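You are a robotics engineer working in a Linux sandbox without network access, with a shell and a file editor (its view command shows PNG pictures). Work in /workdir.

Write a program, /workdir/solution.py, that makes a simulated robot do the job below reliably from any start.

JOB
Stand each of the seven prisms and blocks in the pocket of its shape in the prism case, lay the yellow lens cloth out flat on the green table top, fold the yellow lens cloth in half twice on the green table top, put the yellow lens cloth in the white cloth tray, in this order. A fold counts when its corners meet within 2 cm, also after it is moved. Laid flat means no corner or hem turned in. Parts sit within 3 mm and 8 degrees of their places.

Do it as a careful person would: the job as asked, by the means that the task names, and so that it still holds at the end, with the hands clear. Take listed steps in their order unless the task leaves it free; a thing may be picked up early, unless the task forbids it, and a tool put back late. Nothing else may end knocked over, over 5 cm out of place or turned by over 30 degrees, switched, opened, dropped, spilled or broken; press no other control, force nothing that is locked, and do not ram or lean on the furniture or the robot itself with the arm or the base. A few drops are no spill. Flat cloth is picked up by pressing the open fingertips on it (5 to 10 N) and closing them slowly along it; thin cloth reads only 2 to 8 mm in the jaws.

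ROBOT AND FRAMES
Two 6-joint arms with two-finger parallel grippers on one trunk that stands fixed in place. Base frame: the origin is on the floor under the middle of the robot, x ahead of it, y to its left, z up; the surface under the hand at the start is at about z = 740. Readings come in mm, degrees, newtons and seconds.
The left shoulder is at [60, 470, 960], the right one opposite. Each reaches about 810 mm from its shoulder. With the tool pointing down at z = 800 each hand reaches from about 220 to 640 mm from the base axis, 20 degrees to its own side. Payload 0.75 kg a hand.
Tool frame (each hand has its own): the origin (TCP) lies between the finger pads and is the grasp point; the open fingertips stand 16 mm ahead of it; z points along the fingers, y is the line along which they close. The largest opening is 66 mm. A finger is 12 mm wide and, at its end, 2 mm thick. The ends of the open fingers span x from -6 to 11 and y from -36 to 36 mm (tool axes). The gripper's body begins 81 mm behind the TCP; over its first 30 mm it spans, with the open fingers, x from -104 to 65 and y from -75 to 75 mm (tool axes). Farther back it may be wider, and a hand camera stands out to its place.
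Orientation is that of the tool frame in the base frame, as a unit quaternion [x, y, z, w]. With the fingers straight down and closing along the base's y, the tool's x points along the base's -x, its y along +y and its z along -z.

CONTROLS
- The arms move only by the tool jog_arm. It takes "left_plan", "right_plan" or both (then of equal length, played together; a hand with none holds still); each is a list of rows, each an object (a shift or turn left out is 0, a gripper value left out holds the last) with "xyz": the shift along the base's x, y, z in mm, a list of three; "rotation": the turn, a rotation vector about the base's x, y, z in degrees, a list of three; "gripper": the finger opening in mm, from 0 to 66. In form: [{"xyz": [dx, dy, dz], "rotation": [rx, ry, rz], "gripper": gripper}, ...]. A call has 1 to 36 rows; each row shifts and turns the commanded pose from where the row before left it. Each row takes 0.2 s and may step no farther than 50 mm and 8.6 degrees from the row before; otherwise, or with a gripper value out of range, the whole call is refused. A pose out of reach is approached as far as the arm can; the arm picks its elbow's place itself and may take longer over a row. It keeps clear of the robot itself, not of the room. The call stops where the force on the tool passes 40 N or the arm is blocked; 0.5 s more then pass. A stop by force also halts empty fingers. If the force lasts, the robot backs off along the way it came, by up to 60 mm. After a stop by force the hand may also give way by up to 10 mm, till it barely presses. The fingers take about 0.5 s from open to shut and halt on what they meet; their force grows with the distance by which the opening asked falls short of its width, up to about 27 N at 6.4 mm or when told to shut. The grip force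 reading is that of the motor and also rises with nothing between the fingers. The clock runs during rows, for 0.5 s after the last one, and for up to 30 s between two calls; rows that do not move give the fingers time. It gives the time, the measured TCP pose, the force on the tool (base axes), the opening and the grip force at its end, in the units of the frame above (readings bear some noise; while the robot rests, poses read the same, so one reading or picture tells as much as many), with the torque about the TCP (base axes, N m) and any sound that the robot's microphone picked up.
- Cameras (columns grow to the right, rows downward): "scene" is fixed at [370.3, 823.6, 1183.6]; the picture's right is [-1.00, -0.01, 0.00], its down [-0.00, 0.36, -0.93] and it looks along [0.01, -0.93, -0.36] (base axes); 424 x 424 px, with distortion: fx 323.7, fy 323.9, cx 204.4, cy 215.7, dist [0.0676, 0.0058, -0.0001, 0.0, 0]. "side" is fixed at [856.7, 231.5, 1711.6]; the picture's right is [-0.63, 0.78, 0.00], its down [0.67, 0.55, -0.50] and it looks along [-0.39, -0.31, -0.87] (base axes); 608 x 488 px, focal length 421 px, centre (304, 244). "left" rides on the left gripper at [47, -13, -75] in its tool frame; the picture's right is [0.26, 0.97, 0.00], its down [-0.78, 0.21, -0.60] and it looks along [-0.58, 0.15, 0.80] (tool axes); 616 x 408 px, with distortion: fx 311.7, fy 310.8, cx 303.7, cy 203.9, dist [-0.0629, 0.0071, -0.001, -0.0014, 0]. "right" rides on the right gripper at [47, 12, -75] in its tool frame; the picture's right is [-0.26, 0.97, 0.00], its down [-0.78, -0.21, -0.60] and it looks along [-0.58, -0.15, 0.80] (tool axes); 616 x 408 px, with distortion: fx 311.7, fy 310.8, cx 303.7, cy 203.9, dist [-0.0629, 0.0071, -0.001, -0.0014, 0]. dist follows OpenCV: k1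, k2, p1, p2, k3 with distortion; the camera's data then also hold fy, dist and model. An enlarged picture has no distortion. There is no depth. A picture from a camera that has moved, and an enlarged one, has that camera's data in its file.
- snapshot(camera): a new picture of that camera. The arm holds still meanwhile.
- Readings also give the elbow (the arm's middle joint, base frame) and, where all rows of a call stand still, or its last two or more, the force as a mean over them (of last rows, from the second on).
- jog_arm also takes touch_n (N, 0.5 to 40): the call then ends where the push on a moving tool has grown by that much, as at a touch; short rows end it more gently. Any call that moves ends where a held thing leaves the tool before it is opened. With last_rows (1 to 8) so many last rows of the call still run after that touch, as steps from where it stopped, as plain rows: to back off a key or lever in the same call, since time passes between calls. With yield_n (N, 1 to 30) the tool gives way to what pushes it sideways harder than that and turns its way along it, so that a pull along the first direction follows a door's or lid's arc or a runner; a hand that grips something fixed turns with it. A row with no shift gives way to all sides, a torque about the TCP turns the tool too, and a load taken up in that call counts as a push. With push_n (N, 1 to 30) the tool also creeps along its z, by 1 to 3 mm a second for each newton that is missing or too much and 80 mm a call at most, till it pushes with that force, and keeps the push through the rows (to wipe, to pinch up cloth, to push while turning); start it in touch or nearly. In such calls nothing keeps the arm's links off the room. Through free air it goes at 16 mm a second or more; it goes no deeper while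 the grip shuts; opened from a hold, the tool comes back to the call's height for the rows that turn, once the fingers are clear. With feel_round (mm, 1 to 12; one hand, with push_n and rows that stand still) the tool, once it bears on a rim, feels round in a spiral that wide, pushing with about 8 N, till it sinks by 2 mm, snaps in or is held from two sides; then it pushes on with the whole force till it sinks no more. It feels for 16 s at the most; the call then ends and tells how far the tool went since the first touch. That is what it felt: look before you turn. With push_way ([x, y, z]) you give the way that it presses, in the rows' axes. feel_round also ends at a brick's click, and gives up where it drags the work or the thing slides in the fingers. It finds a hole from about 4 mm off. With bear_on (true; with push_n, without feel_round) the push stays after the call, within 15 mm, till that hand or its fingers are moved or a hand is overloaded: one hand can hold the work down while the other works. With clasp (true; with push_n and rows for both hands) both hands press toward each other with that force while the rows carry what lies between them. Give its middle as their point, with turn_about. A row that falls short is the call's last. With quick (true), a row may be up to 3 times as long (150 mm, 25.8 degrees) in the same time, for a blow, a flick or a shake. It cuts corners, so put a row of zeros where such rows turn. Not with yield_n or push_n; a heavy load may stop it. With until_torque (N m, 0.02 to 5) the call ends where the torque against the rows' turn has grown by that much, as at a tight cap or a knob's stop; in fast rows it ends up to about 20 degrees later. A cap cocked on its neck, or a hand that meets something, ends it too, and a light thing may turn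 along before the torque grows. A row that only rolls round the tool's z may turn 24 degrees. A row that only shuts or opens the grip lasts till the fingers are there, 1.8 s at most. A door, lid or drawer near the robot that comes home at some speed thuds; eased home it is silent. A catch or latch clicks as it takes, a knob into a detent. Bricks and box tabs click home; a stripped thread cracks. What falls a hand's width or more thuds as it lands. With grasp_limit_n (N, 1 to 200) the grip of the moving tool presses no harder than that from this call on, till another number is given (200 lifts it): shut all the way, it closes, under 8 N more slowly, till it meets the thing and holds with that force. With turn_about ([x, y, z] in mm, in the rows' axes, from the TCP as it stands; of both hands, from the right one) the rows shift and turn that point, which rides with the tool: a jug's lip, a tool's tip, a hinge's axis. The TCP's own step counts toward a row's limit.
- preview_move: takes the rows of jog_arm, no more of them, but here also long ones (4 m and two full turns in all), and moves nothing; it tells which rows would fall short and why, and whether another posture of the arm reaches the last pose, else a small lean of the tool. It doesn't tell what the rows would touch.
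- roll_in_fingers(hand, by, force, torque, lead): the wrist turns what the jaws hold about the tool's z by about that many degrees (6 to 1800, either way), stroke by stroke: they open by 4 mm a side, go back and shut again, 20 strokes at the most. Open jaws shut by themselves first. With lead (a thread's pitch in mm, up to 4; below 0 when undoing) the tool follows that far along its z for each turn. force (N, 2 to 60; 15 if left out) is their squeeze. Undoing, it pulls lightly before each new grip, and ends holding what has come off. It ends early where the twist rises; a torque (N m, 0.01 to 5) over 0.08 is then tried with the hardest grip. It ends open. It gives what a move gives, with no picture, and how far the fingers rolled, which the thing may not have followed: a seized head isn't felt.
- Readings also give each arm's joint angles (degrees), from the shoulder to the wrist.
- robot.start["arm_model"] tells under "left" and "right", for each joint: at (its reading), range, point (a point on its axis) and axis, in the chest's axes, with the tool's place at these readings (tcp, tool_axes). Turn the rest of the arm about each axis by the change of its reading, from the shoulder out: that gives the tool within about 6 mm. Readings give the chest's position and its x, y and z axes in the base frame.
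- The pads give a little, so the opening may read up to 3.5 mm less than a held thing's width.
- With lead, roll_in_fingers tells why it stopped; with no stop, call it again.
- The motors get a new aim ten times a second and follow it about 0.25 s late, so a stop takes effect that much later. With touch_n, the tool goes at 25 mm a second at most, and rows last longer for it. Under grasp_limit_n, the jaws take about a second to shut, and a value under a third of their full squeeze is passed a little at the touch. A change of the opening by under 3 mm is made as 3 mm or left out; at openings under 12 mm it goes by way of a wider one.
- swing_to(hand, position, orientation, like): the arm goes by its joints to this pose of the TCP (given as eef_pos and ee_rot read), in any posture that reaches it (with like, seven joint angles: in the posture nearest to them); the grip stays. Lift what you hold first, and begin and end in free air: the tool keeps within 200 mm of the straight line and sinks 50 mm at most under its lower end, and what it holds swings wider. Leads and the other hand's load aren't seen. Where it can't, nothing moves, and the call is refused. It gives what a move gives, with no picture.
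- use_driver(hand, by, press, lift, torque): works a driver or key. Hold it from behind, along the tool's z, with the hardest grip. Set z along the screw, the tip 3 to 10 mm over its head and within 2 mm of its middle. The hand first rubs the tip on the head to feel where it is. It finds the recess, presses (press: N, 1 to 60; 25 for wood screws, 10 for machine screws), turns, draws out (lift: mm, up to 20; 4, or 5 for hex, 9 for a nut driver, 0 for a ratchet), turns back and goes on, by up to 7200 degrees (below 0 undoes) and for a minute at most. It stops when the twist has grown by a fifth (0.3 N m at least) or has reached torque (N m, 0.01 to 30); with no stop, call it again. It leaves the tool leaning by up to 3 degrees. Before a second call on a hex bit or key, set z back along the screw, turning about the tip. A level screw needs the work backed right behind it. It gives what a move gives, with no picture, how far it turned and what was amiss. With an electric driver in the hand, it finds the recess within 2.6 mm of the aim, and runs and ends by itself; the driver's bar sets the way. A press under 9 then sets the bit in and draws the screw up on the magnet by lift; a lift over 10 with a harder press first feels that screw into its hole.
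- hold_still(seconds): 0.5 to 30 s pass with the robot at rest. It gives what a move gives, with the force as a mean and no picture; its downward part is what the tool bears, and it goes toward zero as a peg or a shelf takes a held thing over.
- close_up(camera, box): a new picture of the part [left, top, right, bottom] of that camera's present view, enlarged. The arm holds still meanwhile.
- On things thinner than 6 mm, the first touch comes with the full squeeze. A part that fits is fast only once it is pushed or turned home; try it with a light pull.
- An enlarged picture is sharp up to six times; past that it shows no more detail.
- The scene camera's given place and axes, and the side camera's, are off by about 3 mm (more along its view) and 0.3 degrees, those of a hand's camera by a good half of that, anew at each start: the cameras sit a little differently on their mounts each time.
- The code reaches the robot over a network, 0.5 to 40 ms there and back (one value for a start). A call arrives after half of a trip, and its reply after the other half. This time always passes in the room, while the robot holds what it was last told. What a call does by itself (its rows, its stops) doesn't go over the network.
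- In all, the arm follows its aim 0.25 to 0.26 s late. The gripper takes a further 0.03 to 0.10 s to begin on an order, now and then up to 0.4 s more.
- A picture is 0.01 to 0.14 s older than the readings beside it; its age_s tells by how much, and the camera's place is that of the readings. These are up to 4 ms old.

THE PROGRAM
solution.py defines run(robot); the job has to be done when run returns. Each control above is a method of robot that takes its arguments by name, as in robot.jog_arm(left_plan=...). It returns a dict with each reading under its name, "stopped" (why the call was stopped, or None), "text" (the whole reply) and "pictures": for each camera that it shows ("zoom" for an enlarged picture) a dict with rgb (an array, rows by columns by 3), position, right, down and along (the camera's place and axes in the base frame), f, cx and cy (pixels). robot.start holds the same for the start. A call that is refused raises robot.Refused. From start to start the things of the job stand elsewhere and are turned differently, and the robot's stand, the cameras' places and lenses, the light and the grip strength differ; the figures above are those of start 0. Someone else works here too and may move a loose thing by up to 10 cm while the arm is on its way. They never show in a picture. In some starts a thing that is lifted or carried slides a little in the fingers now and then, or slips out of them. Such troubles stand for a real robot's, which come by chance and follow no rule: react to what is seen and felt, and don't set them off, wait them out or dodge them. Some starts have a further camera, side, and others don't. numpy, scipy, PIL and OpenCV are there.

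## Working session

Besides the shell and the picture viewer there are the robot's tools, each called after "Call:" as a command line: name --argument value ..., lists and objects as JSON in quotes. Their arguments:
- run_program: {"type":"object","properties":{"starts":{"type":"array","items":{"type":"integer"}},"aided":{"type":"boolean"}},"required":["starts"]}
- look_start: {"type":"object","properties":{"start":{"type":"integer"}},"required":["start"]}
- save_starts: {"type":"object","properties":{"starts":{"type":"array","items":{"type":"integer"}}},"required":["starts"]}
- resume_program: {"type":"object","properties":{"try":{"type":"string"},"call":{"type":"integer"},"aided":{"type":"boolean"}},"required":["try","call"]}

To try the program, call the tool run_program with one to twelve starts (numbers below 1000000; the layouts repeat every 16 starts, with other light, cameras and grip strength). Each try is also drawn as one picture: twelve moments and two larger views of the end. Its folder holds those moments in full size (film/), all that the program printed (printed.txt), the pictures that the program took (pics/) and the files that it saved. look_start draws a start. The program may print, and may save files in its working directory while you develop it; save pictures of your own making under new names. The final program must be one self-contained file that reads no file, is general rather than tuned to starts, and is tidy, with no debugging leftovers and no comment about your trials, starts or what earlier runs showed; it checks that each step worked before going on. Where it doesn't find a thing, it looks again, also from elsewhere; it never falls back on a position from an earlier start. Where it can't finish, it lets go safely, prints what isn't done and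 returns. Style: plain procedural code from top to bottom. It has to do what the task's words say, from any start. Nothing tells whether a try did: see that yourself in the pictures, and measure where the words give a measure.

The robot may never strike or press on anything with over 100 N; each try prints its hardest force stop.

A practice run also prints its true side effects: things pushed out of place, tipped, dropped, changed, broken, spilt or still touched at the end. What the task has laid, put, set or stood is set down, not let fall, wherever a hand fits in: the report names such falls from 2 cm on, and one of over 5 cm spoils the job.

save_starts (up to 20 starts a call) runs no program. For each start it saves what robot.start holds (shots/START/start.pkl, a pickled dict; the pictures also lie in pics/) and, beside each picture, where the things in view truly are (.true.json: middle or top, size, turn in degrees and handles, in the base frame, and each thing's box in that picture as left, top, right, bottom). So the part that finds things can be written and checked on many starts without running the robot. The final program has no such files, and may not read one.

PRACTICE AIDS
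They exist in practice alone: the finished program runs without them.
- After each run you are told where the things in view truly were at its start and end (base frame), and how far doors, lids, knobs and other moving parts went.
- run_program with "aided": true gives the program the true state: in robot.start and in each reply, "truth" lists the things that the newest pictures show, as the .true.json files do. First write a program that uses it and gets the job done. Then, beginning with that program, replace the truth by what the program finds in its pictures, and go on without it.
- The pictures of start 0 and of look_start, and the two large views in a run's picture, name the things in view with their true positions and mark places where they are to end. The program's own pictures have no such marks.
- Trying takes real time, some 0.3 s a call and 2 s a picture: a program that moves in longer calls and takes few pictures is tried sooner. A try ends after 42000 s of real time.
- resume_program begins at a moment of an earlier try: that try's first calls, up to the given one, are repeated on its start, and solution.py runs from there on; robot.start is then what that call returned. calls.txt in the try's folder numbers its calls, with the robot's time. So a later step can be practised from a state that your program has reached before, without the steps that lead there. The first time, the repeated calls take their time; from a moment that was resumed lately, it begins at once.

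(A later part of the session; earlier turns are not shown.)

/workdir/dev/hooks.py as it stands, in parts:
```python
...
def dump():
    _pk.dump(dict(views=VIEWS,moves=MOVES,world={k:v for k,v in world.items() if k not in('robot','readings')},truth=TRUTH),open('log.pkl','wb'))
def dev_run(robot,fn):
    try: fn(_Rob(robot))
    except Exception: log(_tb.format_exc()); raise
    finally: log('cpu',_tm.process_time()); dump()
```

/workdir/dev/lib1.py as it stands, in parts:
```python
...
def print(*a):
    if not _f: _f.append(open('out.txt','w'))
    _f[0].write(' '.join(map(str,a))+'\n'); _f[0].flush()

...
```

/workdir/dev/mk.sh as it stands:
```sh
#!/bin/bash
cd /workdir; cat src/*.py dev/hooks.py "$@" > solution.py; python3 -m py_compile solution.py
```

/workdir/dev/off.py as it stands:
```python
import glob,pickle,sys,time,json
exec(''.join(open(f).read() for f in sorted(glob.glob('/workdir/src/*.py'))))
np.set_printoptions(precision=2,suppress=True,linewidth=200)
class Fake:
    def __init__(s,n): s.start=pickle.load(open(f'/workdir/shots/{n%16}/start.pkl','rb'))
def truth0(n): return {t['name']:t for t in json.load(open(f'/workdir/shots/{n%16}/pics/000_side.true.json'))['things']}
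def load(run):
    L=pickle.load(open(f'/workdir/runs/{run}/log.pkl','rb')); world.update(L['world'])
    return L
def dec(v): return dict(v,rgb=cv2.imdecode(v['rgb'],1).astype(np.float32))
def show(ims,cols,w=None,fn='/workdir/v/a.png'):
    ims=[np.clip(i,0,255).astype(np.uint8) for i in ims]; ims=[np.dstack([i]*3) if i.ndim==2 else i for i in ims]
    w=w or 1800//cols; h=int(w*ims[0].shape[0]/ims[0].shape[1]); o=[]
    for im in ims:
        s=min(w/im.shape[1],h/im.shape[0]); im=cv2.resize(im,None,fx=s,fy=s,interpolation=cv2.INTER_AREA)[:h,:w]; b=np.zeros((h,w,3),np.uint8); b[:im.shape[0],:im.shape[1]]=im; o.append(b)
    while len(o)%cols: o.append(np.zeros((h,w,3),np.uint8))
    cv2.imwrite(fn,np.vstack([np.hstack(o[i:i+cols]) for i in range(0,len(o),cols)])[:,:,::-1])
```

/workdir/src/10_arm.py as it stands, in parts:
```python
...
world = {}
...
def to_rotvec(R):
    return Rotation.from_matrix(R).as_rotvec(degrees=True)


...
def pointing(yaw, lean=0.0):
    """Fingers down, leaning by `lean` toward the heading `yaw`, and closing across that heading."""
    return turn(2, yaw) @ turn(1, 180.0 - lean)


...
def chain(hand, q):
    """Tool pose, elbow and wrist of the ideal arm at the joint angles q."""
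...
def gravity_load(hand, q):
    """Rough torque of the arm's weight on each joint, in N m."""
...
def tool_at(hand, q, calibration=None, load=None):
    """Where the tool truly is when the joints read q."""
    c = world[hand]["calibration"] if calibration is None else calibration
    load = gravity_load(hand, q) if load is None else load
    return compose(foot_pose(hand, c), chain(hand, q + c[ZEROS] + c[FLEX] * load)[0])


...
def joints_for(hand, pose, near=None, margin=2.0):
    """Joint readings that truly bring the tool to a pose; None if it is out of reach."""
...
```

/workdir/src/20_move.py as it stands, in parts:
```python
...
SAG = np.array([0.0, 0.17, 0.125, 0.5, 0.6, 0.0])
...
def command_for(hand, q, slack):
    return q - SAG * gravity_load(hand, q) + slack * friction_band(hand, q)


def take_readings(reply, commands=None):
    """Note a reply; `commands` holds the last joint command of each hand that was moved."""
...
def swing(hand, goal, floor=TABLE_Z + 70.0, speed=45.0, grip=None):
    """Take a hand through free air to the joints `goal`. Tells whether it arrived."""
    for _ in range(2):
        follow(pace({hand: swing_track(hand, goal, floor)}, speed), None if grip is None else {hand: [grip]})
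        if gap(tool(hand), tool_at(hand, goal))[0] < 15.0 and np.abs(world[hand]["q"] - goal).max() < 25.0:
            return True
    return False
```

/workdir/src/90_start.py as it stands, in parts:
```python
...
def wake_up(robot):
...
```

```bash
cd /workdir && cat > dev/e5.py <<'E'
def main(robot):
    wake_up(robot)
    hand='left'; rng=np.random.default_rng(1); D=[]
    for P in [((560,250,830),pointing(-20,10)),((660,200,830),pointing(-25,28)),((330,300,830),pointing(40,0))]:
        P=(np.array(P[0],float),P[1]); q=joints_for(hand,P); swing(hand,q)
        cmd=command_for(hand,world[hand]['q'],world[hand]['slack'])
        def step(d,n=1,still=0,tag=''):
            nonlocal cmd
            rows=[]
            for i in range(n):
                a=chain(hand,cmd)[0]; cmd=cmd+d/n; b=chain(hand,cmd)[0]
                rows.append(dict(xyz=(b[0]-a[0]).tolist(),rotation=to_rotvec(b[1]@a[1].T).tolist()))
            rows+=[{}]*still if still else []
            take_readings(robot.jog_arm(left_plan=[r or dict(xyz=[0,0,0]) for r in rows])); D.append((tag,cmd.copy(),world[hand]['q'].copy()))
        for sg in ([1,1,-1,1,-1,1],[-1,-1,1,-1,1,-1],[1,1,1,-1,1,1]):
            sg=np.array(sg,float)
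            for i in range(8): step(sg*[.1,.4,.25,.15,.15,.15],1,0,'cross')
            for i in range(12): step(sg*.08,1,0,'tiny')
            for i in range(2): step(sg*0,1,3,'wait')
            for i in range(5): step(sg*.4,3,0,'mid')
            for i in range(2): step(sg*0,1,3,'wait')
    _pk.dump(D,open('steps.pkl','wb'))
def run(robot): dev_run(robot,main)
E
dev/mk.sh dev/e5.py
```

```text
(no output)
```

Call:
run_program --starts '[1,3]'

```text
start 1: the program ran to its end; ended at 241 s after 265 calls; force stops 0; side effects: none; picture: runs/008_start1/film.png
truly, at the start (base frame, mm): prism case middle [589.0, 359.0, 749.0], turned -54.0 degrees; triangular prism middle [312.0, 317.0, 761.0], turned -65.0 degrees; half round block middle [307.0, 475.0, 761.0], turned -98.0 degrees; right angle prism middle [387.0, 527.0, 761.0], turned 12.0 degrees; oblong block middle [303.0, 395.0, 761.0], turned -10.0 degrees; round rod lens middle [398.0, 250.0, 755.0], turned 97.0 degrees; splitter cube middle [365.0, 428.0, 761.0], turned -70.0 degrees; trapezoid prism middle [383.0, 337.0, 761.0], turned 130.0 degrees; yellow lens cloth middle [562.0, -253.0, 755.0], its own corners [[566.0, -176.0, 741.0], [595.0, -231.0, 742.0], [619.0, -382.0, 741.0], [512.0, -257.0, 745.0]], 23% lying open; green table top top [635.0, 350.0, 740.0], turned -90.0 degrees; white cloth tray inside top [383.0, -244.0, 743.0], turned -106.0 degrees; white cloth tray middle [383.0, -244.0, 752.0], turned -106.0 degrees; black pad middle [335.0, 400.0, 743.0], turned -90.0 degrees
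truly, at the end (base frame, mm): prism case middle [435.0, 358.0, 749.0], turned -102.0 degrees; triangular prism middle [268.0, 341.0, 761.0], turned -76.0 degrees; half round block middle [292.0, 497.0, 761.0], turned -109.0 degrees; right angle prism middle [381.0, 533.0, 761.0], turned 0.0 degrees; oblong block middle [273.0, 419.0, 761.0], turned -21.0 degrees; round rod lens middle [299.0, 261.0, 755.0], turned 126.0 degrees; splitter cube middle [340.0, 440.0, 761.0], turned -81.0 degrees; trapezoid prism middle [333.0, 350.0, 761.0], turned 107.0 degrees; yellow lens cloth middle [562.0, -253.0, 755.0], its own corners [[566.0, -176.0, 741.0], [595.0, -231.0, 742.0], [619.0, -382.0, 741.0], [512.0, -257.0, 745.0]], 23% lying open; green table top top [635.0, 350.0, 740.0], turned -90.0 degrees; white cloth tray inside top [383.0, -244.0, 743.0], turned -106.0 degrees; black pad middle [305.0, 419.0, 743.0], turned -102.0 degrees; white cloth tray middle [383.0, -244.0, 752.0], turned -106.0 degrees

start 3: the program ran to its end; ended at 237 s after 266 calls; force stops 0; side effects: none; picture: runs/008_start3/film.png
truly, at the start (base frame, mm): prism case middle [592.0, 361.0, 749.0], turned 171.0 degrees; triangular prism middle [308.0, 332.0, 761.0], turned -164.0 degrees; half round block middle [306.0, 475.0, 761.0], turned -98.0 degrees; right angle prism middle [383.0, 513.0, 761.0], turned -52.0 degrees; oblong block middle [303.0, 395.0, 761.0], turned -10.0 degrees; round rod lens middle [385.0, 339.0, 761.0], turned 2.0 degrees; splitter cube middle [365.0, 428.0, 761.0], turned -70.0 degrees; trapezoid prism middle [410.0, 398.0, 757.0], turned -96.0 degrees; yellow lens cloth middle [576.0, -270.0, 758.0], its own corners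 [[520.0, -188.0, 741.0], [578.0, -225.0, 741.0], [643.0, -383.0, 741.0], [527.0, -318.0, 741.0]], 24% lying open; green table top top [635.0, 350.0, 740.0], turned -90.0 degrees; white cloth tray inside top [384.0, -163.0, 743.0], turned -104.0 degrees; black pad middle [335.0, 400.0, 743.0], turned -90.0 degrees; white cloth tray middle [384.0, -163.0, 752.0], turned -104.0 degrees
truly, at the end (base frame, mm): prism case middle [643.0, 337.0, 749.0], turned 177.0 degrees; triangular prism middle [308.0, 332.0, 761.0], turned -164.0 degrees; half round block middle [306.0, 475.0, 761.0], turned -98.0 degrees; right angle prism middle [383.0, 513.0, 761.0], turned -52.0 degrees; oblong block middle [303.0, 395.0, 761.0], turned -10.0 degrees; round rod lens middle [385.0, 339.0, 761.0], turned 2.0 degrees; splitter cube middle [365.0, 428.0, 761.0], turned -70.0 degrees; trapezoid prism middle [410.0, 398.0, 757.0], turned -96.0 degrees; yellow lens cloth middle [576.0, -270.0, 758.0], its own corners [[520.0, -188.0, 741.0], [578.0, -225.0, 741.0], [643.0, -383.0, 741.0], [527.0, -318.0, 741.0]], 24% lying open; green table top top [635.0, 350.0, 740.0], turned -90.0 degrees; white cloth tray inside top [384.0, -163.0, 743.0], turned -104.0 degrees; black pad middle [335.0, 400.0, 743.0], turned -90.0 degrees; white cloth tray middle [384.0, -163.0, 752.0], turned -104.0 degrees
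```

```bash
cd /workdir && cat > dev/fine2.py <<'E'
exec(open('dev/off.py').read())
import matplotlib
E
cat > dev/fine2.py <<'E'
exec(open('dev/off.py').read())
for run in ['008_start1','008_start3']:
    L=load(run); D=pickle.load(open(f'runs/{run}/steps.pkl','rb'))
    img=np.full((6*150,1800,3),255,np.uint8)
    for i,(tag,c,q) in enumerate(D):
        for j in range(6):
            e=(c-q)[j]+SAG[j]*gravity_load('left',q)[j]
            cv2.circle(img,(int(20+i*6.7),int(j*150+75-e*[120,40,60,80,80,80][j])),2,{'cross':(255,0,0),'tiny':(0,0,0),'wait':(0,160,0),'mid':(0,0,255)}[tag],-1)
    for j in range(6): cv2.line(img,(0,j*150+75),(1800,j*150+75),(200,200,200))
    cv2.imwrite(f'v/{run}.png',img[:,:,::-1])
    for i in list(range(0,58)):
        if run.endswith('3'): print(D[i][0],(D[i][1]-D[i][2]),round(tool_at('left',D[i][2])[0][2]))
E
python3 dev/fine2.py
```

```text
cross [-0.   -0.88 -0.13  0.34 -0.3   0.05] 826
cross [ 0.07 -0.86 -0.29  0.49 -0.18  0.18] 823
cross [ 0.19 -0.61 -0.53  0.12  0.4   0.41] 822
cross [ 0.29 -0.67 -0.77  0.17  0.26  0.57] 817
cross [ 0.24 -0.78 -0.54  0.36  0.1   0.64] 815
cross [ 0.23 -0.82 -0.51  0.39  0.15  0.66] 812
cross [ 0.32 -0.61 -0.74  0.24  0.4   0.56] 811
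cross [ 0.23 -0.61 -0.92  0.43  0.43  0.5 ] 808
tiny [ 0.19 -0.73 -0.66  0.48  0.36  0.48] 807
tiny [ 0.2  -0.73 -0.47  0.55  0.3   0.47] 808
tiny [ 0.26 -0.69 -0.53 -0.08  0.21  0.66] 808
tiny [ 0.33 -0.85 -0.43  0.04  0.1   0.73] 806
tiny [ 0.35 -0.81 -0.31  0.06  0.04  0.8 ] 807
tiny [ 0.27 -0.8  -0.36  0.14 -0.01  0.85] 807
tiny [ 0.21 -0.72 -0.45  0.22  0.2   0.34] 807
tiny [ 0.26 -0.88 -0.24  0.21  0.09  0.37] 806
tiny [ 0.28 -0.89 -0.24  0.26  0.04  0.48] 806
tiny [ 0.26 -0.98 -0.09  0.39 -0.07  0.5 ] 805
tiny [ 0.22 -0.9  -0.17  0.45 -0.15  0.48] 805
tiny [ 0.26 -0.9  -0.16  0.51 -0.22  0.55] 805
wait [ 0.21 -0.95 -0.14  0.54 -0.21  0.52] 804
wait [ 0.21 -0.95 -0.14  0.54 -0.21  0.52] 804
mid [ 0.25 -0.93 -0.28  0.46 -0.09  0.65] 802
mid [ 0.26 -0.64 -0.65  0.09  0.06  0.36] 802
mid [ 0.27 -0.65 -0.74  0.   -0.03  0.55] 800
mid [ 0.34 -0.93 -0.36  0.04 -0.3   0.67] 797
mid [ 0.33 -0.85 -0.38  0.16 -0.29  0.8 ] 797
wait [ 0.33 -0.87 -0.37  0.16 -0.29  0.8 ] 796
wait [ 0.34 -0.88 -0.36  0.16 -0.29  0.81] 796
cross [ 0.23 -1.25 -0.13  0.01 -0.14  0.65] 797
cross [ 0.13 -1.67  0.14 -0.14  0.01  0.5 ] 797
cross [ 0.   -2.06  0.39  0.19  0.04  0.31] 796
cross [-0.1  -2.46  0.54  0.11 -0.02  0.15] 796
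cross [ 0.01 -2.88  0.38 -0.05  0.33  0.1 ] 793
cross [-0.07 -3.25  0.36 -0.14  0.47  0.27] 792
cross [-0.04 -3.28  0.41 -0.04  0.48  0.23] 795
cross [-0.05 -3.35  0.57  0.01  0.41  0.12] 797
tiny [-0.03 -3.19  0.26 -0.05  0.48  0.03] 798
tiny [-0.04 -3.27  0.33 -0.11  0.56  0.08] 798
tiny [-0.   -3.19  0.28 -0.1   0.61  0.46] 798
tiny [-0.04 -3.25  0.37 -0.18  0.6   0.4 ] 799
tiny [-0.09 -3.06  0.07  0.    0.71  0.32] 799
tiny [-0.18 -3.13  0.09  0.19  0.57  0.27] 799
tiny [-0.14 -3.18  0.17  0.08  0.61  0.2 ] 799
tiny [-0.14 -3.3   0.29  0.21  0.52  0.11] 799
tiny [-0.18 -3.23  0.31  0.21  0.59  0.03] 800
tiny [-0.17 -3.11  0.13  0.3   0.58  0.  ] 800
tiny [-0.21 -3.09  0.16  0.22  0.64 -0.06] 801
tiny [-0.13 -3.05  0.12  0.15  0.73 -0.12] 802
wait [-0.13 -3.05  0.12  0.15  0.73 -0.12] 802
wait [-0.13 -3.05  0.12  0.15  0.73 -0.12] 802
mid [ 0.08 -3.19  0.37 -0.22  0.54  0.45] 803
mid [-0.05 -3.32  0.6   0.    0.17  0.08] 804
mid [-0.2  -2.96  0.    0.25  0.5  -0.15] 806
mid [ 0.02 -3.13  0.35 -0.01  0.25  0.5 ] 808
mid [-0.02 -3.11  0.29  0.26  0.65  0.16] 810
wait [-0.04 -3.11  0.28  0.38  0.64  0.19] 810
wait [-0.04 -3.11  0.28  0.38  0.64  0.19] 810
```

View /workdir/v/008_start3.png

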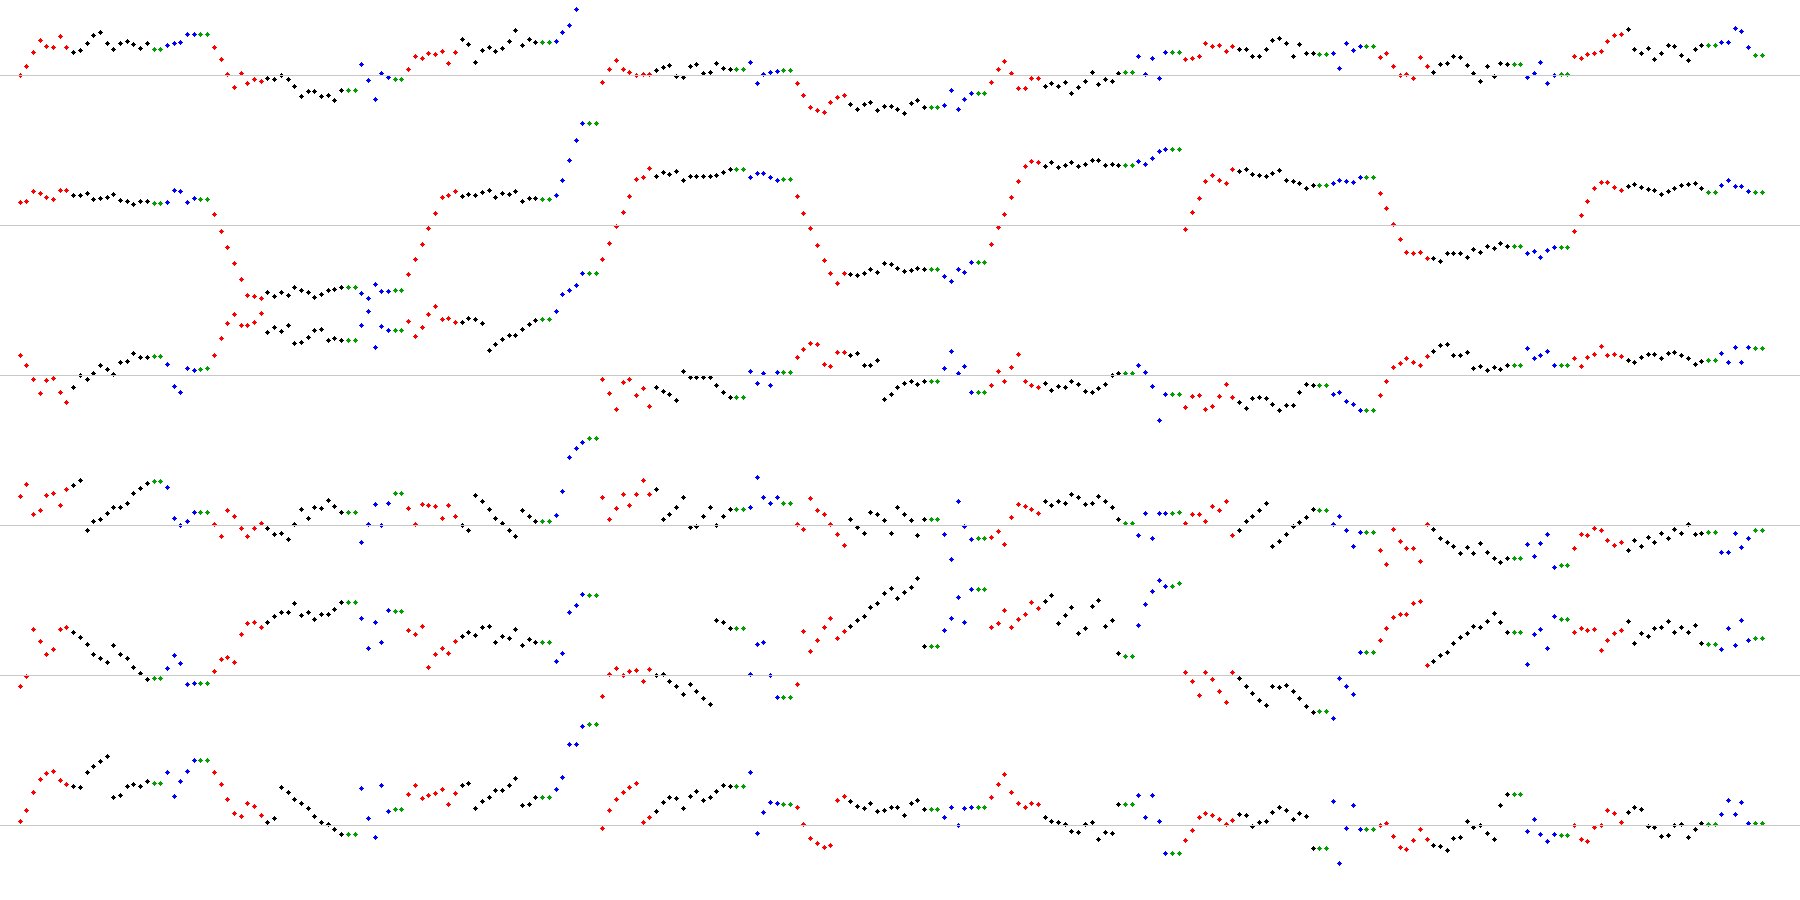

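```bash
cd /workdir && cat > dev/e5.py <<'E'
def main(robot):
    wake_up(robot)
    hand='left'; rng=np.random.default_rng(1); D=[]
    for P in [((560,250,880),pointing(-20,10)),((660,200,880),pointing(-25,28))]:
        P=(np.array(P[0],float),P[1]); q=joints_for(hand,P); swing(hand,q)
        cmd=command_for(hand,world[hand]['q'],world[hand]['slack'])
        def step(d,n=1,still=0,tag=''):
            nonlocal cmd
            rows=[]
            for i in range(n):
                a=chain(hand,cmd)[0]; cmd=cmd+d/n; b=chain(hand,cmd)[0]
                rows.append(dict(xyz=(b[0]-a[0]).tolist(),rotation=to_rotvec(b[1]@a[1].T).tolist()))
            rows+=[{}]*still if still else []
            take_readings(robot.jog_arm(left_plan=[r or dict(xyz=[0,0,0]) for r in rows])); D.append((tag,cmd.copy(),world[hand]['q'].copy()))
        step(command_for(hand,world[hand]['q'],0)-cmd,2,0,'wait')
        for j,b in enumerate([.2,1.2,.5,.4,.4,.4]):
            e=np.eye(6)[j]
            step(e*b,2,0,'cross')
            for i in range(12): step(e*.05*(1 if j==0 else 2),1,0,'tiny')
            step(-e*2*b,2,0,'cross')
            for i in range(12): step(-e*.05*(1 if j==0 else 2),1,0,'tiny')
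            step(e*b,2,0,'wait')
    _pk.dump(D,open('steps.pkl','wb'))
def run(robot): dev_run(robot,main)
E
dev/mk.sh dev/e5.py
```

```text
(no output)
```

Call:
run_program --starts '[3]'

```text
start 3: the program ran to its end; ended at 245 s after 328 calls; force stops 0; side effects: none; picture: runs/009_start3/film.png
truly, at the start (base frame, mm): prism case middle [592.0, 361.0, 749.0], turned 171.0 degrees; triangular prism middle [308.0, 332.0, 761.0], turned -164.0 degrees; half round block middle [306.0, 475.0, 761.0], turned -98.0 degrees; right angle prism middle [383.0, 513.0, 761.0], turned -52.0 degrees; oblong block middle [303.0, 395.0, 761.0], turned -10.0 degrees; round rod lens middle [385.0, 339.0, 761.0], turned 2.0 degrees; splitter cube middle [365.0, 428.0, 761.0], turned -70.0 degrees; trapezoid prism middle [410.0, 398.0, 757.0], turned -96.0 degrees; yellow lens cloth middle [576.0, -270.0, 758.0], its own corners [[520.0, -188.0, 741.0], [578.0, -225.0, 741.0], [643.0, -383.0, 741.0], [527.0, -318.0, 741.0]], 24% lying open; green table top top [635.0, 350.0, 740.0], turned -90.0 degrees; white cloth tray inside top [384.0, -163.0, 743.0], turned -104.0 degrees; black pad middle [335.0, 400.0, 743.0], turned -90.0 degrees; white cloth tray middle [384.0, -163.0, 752.0], turned -104.0 degrees
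truly, at the end (base frame, mm): prism case middle [592.0, 361.0, 749.0], turned 171.0 degrees; triangular prism middle [308.0, 332.0, 761.0], turned -164.0 degrees; half round block middle [306.0, 475.0, 761.0], turned -98.0 degrees; right angle prism middle [383.0, 513.0, 761.0], turned -52.0 degrees; oblong block middle [303.0, 395.0, 761.0], turned -10.0 degrees; round rod lens middle [385.0, 339.0, 761.0], turned 2.0 degrees; splitter cube middle [365.0, 428.0, 761.0], turned -70.0 degrees; trapezoid prism middle [410.0, 398.0, 757.0], turned -96.0 degrees; yellow lens cloth middle [576.0, -270.0, 758.0], its own corners [[520.0, -188.0, 741.0], [578.0, -225.0, 741.0], [643.0, -383.0, 741.0], [527.0, -318.0, 741.0]], 24% lying open; green table top top [635.0, 350.0, 740.0], turned -90.0 degrees; white cloth tray inside top [384.0, -163.0, 743.0], turned -104.0 degrees; white cloth tray middle [384.0, -163.0, 752.0], turned -104.0 degrees; black pad middle [335.0, 400.0, 743.0], turned -90.0 degrees
```

```bash
cd /workdir && cat > dev/fine2.py <<'E'
exec(open('dev/off.py').read())
run='009_start3'
L=load(run); D=pickle.load(open(f'runs/{run}/steps.pkl','rb'))
img=np.full((6*150,1800,3),255,np.uint8)
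for i,(tag,c,q) in enumerate(D):
    k=0 if i<163 else 163
    for j in range(6):
        cv2.circle(img,(int(20+i*5.4),int(j*150+110-(q-D[k][2])[j]*[100,40,50,50,50,50][j])),2,(0,0,0),-1)
        cv2.circle(img,(int(20+i*5.4),int(j*150+110-(c-D[k][1])[j]*[100,40,50,50,50,50][j])),1,(255,0,0),-1)
for j in range(6): cv2.line(img,(0,j*150+110),(1800,j*150+110),(200,200,200))
cv2.imwrite(f'v/a.png',img[:,:,::-1])
E
python3 dev/fine2.py
```

```text
(no output)
```

View /workdir/v/a.png

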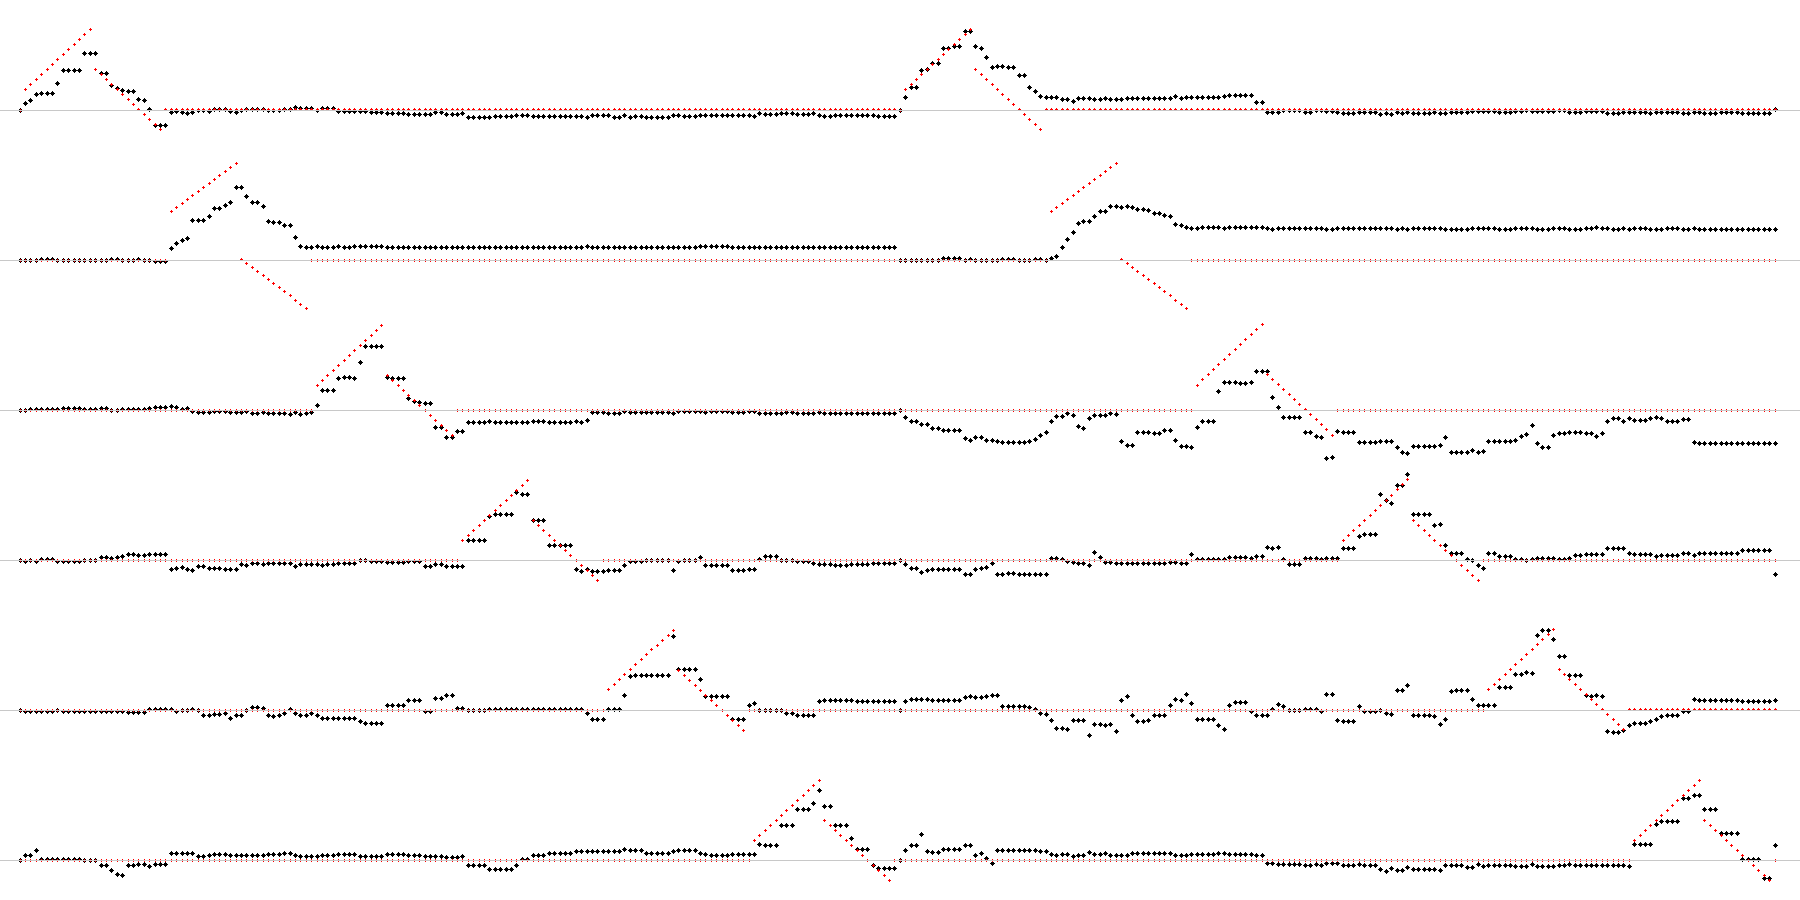

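```bash
cd /workdir && python3 - <<'E'
s=open('dev/e5.py').read()
s=s.replace("""        for j,b in enumerate([.2,1.2,.5,.4,.4,.4]):
            e=np.eye(6)[j]
            step(e*b,2,0,'cross')
            for i in range(12): step(e*.05*(1 if j==0 else 2),1,0,'tiny')
            step(-e*2*b,2,0,'cross')
            for i in range(12): step(-e*.05*(1 if j==0 else 2),1,0,'tiny')
""","""        w=np.eye(6)[1]*.7
        for j,b in enumerate([.2,1.2,.5,.4,.4,.4]):
            if j==1: continue
            e=np.eye(6)[j]
            step(e*b-w/2,2,0,'cross')
            for i in range(12): step(e*.05*(1 if j==0 else 2)+w*(-1)**i,1,0,'tiny')
            step(-e*2*b,2,0,'cross')
            for i in range(12): step(-e*.05*(1 if j==0 else 2)+w*(-1)**i,1,0,'tiny')
            step(w/2,1,0,'wait')
""")
open('dev/e5.py','w').write(s)
E
dev/mk.sh dev/e5.py; sed -i 's/009_start3/010_start3/; s/163/141/g' dev/fine2.py
```

```text
(no output)
```

Call:
run_program --starts '[3]'

```text
start 3: the program ran to its end; ended at 215 s after 284 calls; force stops 0; side effects: none; picture: runs/010_start3/film.png
truly, at the start (base frame, mm): prism case middle [592.0, 361.0, 749.0], turned 171.0 degrees; triangular prism middle [308.0, 332.0, 761.0], turned -164.0 degrees; half round block middle [306.0, 475.0, 761.0], turned -98.0 degrees; right angle prism middle [383.0, 513.0, 761.0], turned -52.0 degrees; oblong block middle [303.0, 395.0, 761.0], turned -10.0 degrees; round rod lens middle [385.0, 339.0, 761.0], turned 2.0 degrees; splitter cube middle [365.0, 428.0, 761.0], turned -70.0 degrees; trapezoid prism middle [410.0, 398.0, 757.0], turned -96.0 degrees; yellow lens cloth middle [576.0, -270.0, 758.0], its own corners [[520.0, -188.0, 741.0], [578.0, -225.0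, 741.0], [643.0, -383.0, 741.0], [527.0, -318.0, 741.0]], 24% lying open; green table top top [635.0, 350.0, 740.0], turned -90.0 degrees; white cloth tray inside top [384.0, -163.0, 743.0], turned -104.0 degrees; black pad middle [335.0, 400.0, 743.0], turned -90.0 degrees; white cloth tray middle [384.0, -163.0, 752.0], turned -104.0 degrees
truly, at the end (base frame, mm): prism case middle [592.0, 361.0, 749.0], turned 171.0 degrees; triangular prism middle [308.0, 332.0, 761.0], turned -164.0 degrees; half round block middle [306.0, 475.0, 761.0], turned -98.0 degrees; right angle prism middle [383.0, 513.0, 761.0], turned -52.0 degrees; oblong block middle [303.0, 395.0, 761.0], turned -10.0 degrees; round rod lens middle [385.0, 339.0, 761.0], turned 2.0 degrees; splitter cube middle [365.0, 428.0, 761.0], turned -70.0 degrees; trapezoid prism middle [410.0, 398.0, 757.0], turned -96.0 degrees; yellow lens cloth middle [576.0, -270.0, 758.0], its own corners [[520.0, -188.0, 741.0], [578.0, -225.0, 741.0], [643.0, -383.0, 741.0], [527.0, -318.0, 741.0]], 24% lying open; green table top top [635.0, 350.0, 740.0], turned -90.0 degrees; white cloth tray inside top [384.0, -163.0, 743.0], turned -104.0 degrees; white cloth tray middle [384.0, -163.0, 752.0], turned -104.0 degrees; black pad middle [335.0, 400.0, 743.0], turned -90.0 degrees
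```

```bash
cd /workdir && python3 dev/fine2.py
```

```text
(no output)
```

View /workdir/v/a.png

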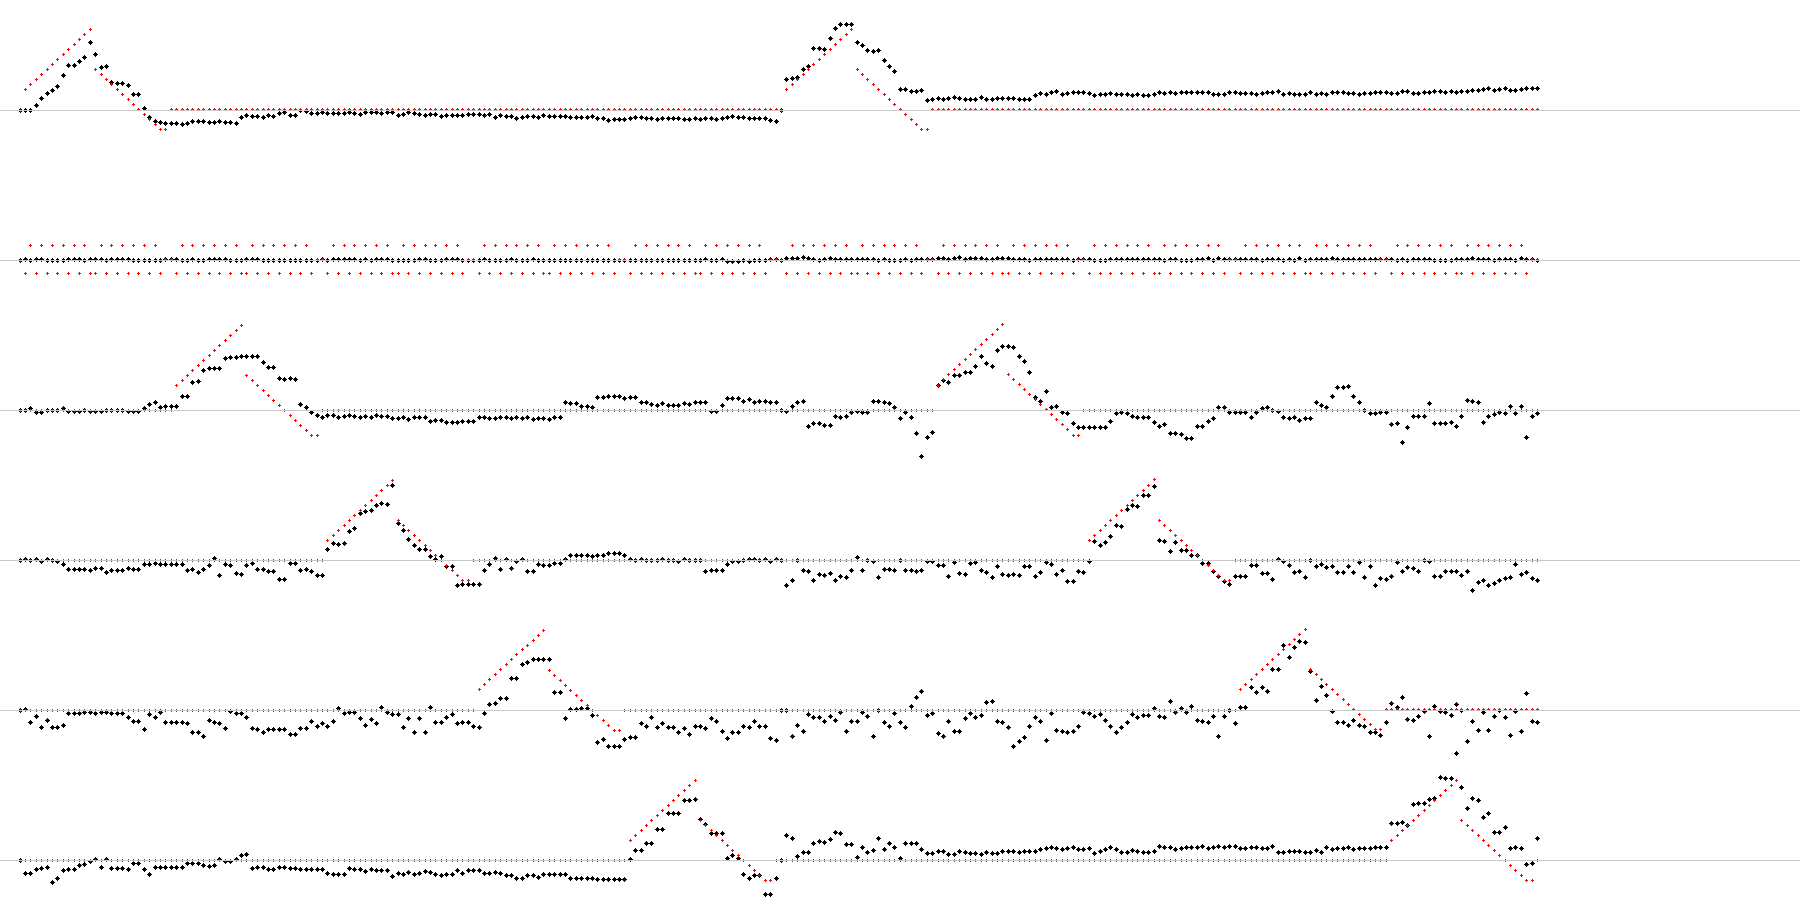

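```bash
cd /workdir
cat > dev/t2.py <<'E'
exec(open('dev/off.py').read())
ims=[]
for run in ['007_start0','007_start14','007_start8']:
    L=load(run); V=[dec(v) for v in L['views'] if v['tag']=='survey']
    print(run,len(V),[(round(v['focal']),v['pose'][0].round()) for v in V])
    ims+=[V[i]['rgb'] for i in (0,2,4)]
show(ims,3)
E
python3 dev/t2.py
```

```text
007_start0 12 [(312, array([ 360.,  200., 1085.])), (357, array([ 360.,  200., 1085.])), (312, array([ 358.,  201., 1086.])), (359, array([ 358.,  201., 1086.])), (312, array([ 196.,  199., 1040.])), (358, array([ 196.,  199., 1040.])), (312, array([ 360.,   35., 1040.])), (421, array([ 360.,   35., 1040.])), (312, array([ 359.,  365., 1040.])), (401, array([ 359.,  365., 1040.])), (312, array([ 472.,  201., 1065.])), (402, array([ 472.,  201., 1065.]))]
007_start14 10 [(312, array([ 312.,  250., 1086.])), (361, array([ 312.,  250., 1086.])), (312, array([ 308.,  250., 1087.])), (361, array([ 308.,  250., 1087.])), (312, array([ 310.,   86., 1040.])), (420, array([ 310.,   86., 1040.])), (312, array([ 308.,  414., 1041.])), (397, array([ 308.,  414., 1041.])), (312, array([ 391.,  286., 1089.])), (617, array([ 391.,  286., 1089.]))]
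007_start8 12 [(312, array([ 364.,  402., 1085.])), (358, array([ 364.,  402., 1085.])), (312, array([ 363.,  402., 1087.])), (361, array([ 363.,  402., 1087.])), (312, array([ 200.,  402., 1042.])), (534, array([ 200.,  402., 1042.])), (312, array([ 364.,  238., 1042.])), (419, array([ 364.,  238., 1042.])), (312, array([ 365.,  567., 1040.])), (397, array([ 365.,  567., 1040.])), (312, array([ 475.,  402., 1066.])), (361, array([ 475.,  402., 1066.]))]
```

View /workdir/v/a.png

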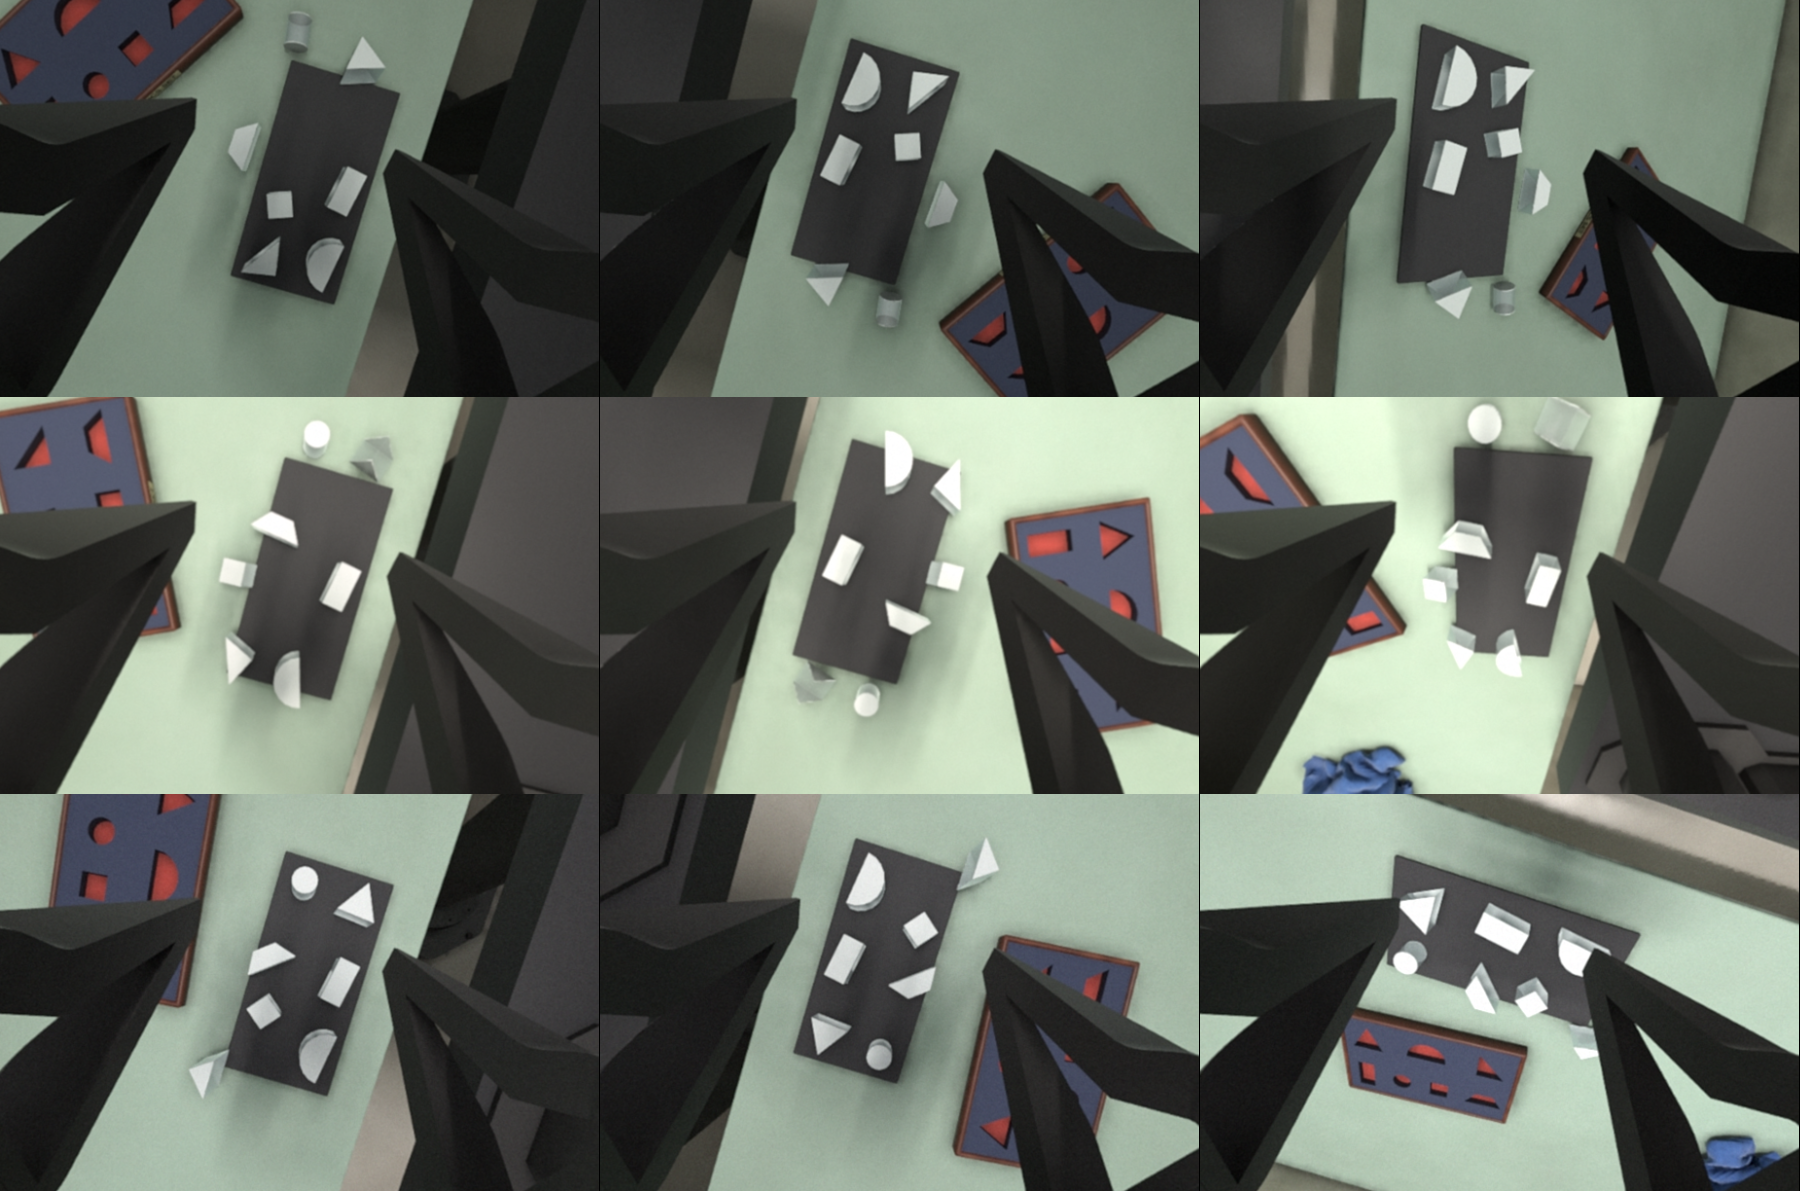

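```bash
cd /workdir && cat > dev/t2.py <<'E'
exec(open('dev/off.py').read())
ims=[]
for run,names in [('007_start0',['tri','round','trap']),('007_start14',['tri','round','split']),('007_start15',['obl','round','split']),('007_start5',['tri','round','half'])]:
    L=load(run)
    for n in names:
        V=[dec(v) for v in L['views'] if v['tag'].startswith('near '+n)]
        ims+=[v['rgb'][:,104:512] for v in V[:3]]
show(ims,9)
E
python3 dev/t2.py
```

```text
Traceback (most recent call last):
  File "/workdir/dev/t2.py", line 6, in <module>
    V=[dec(v) for v in L['views'] if v['tag'].startswith('near '+n)]
                                     ^^^^^^^^^^^^^^^^^^^
AttributeError: 'NoneType' object has no attribute 'startswith'
```

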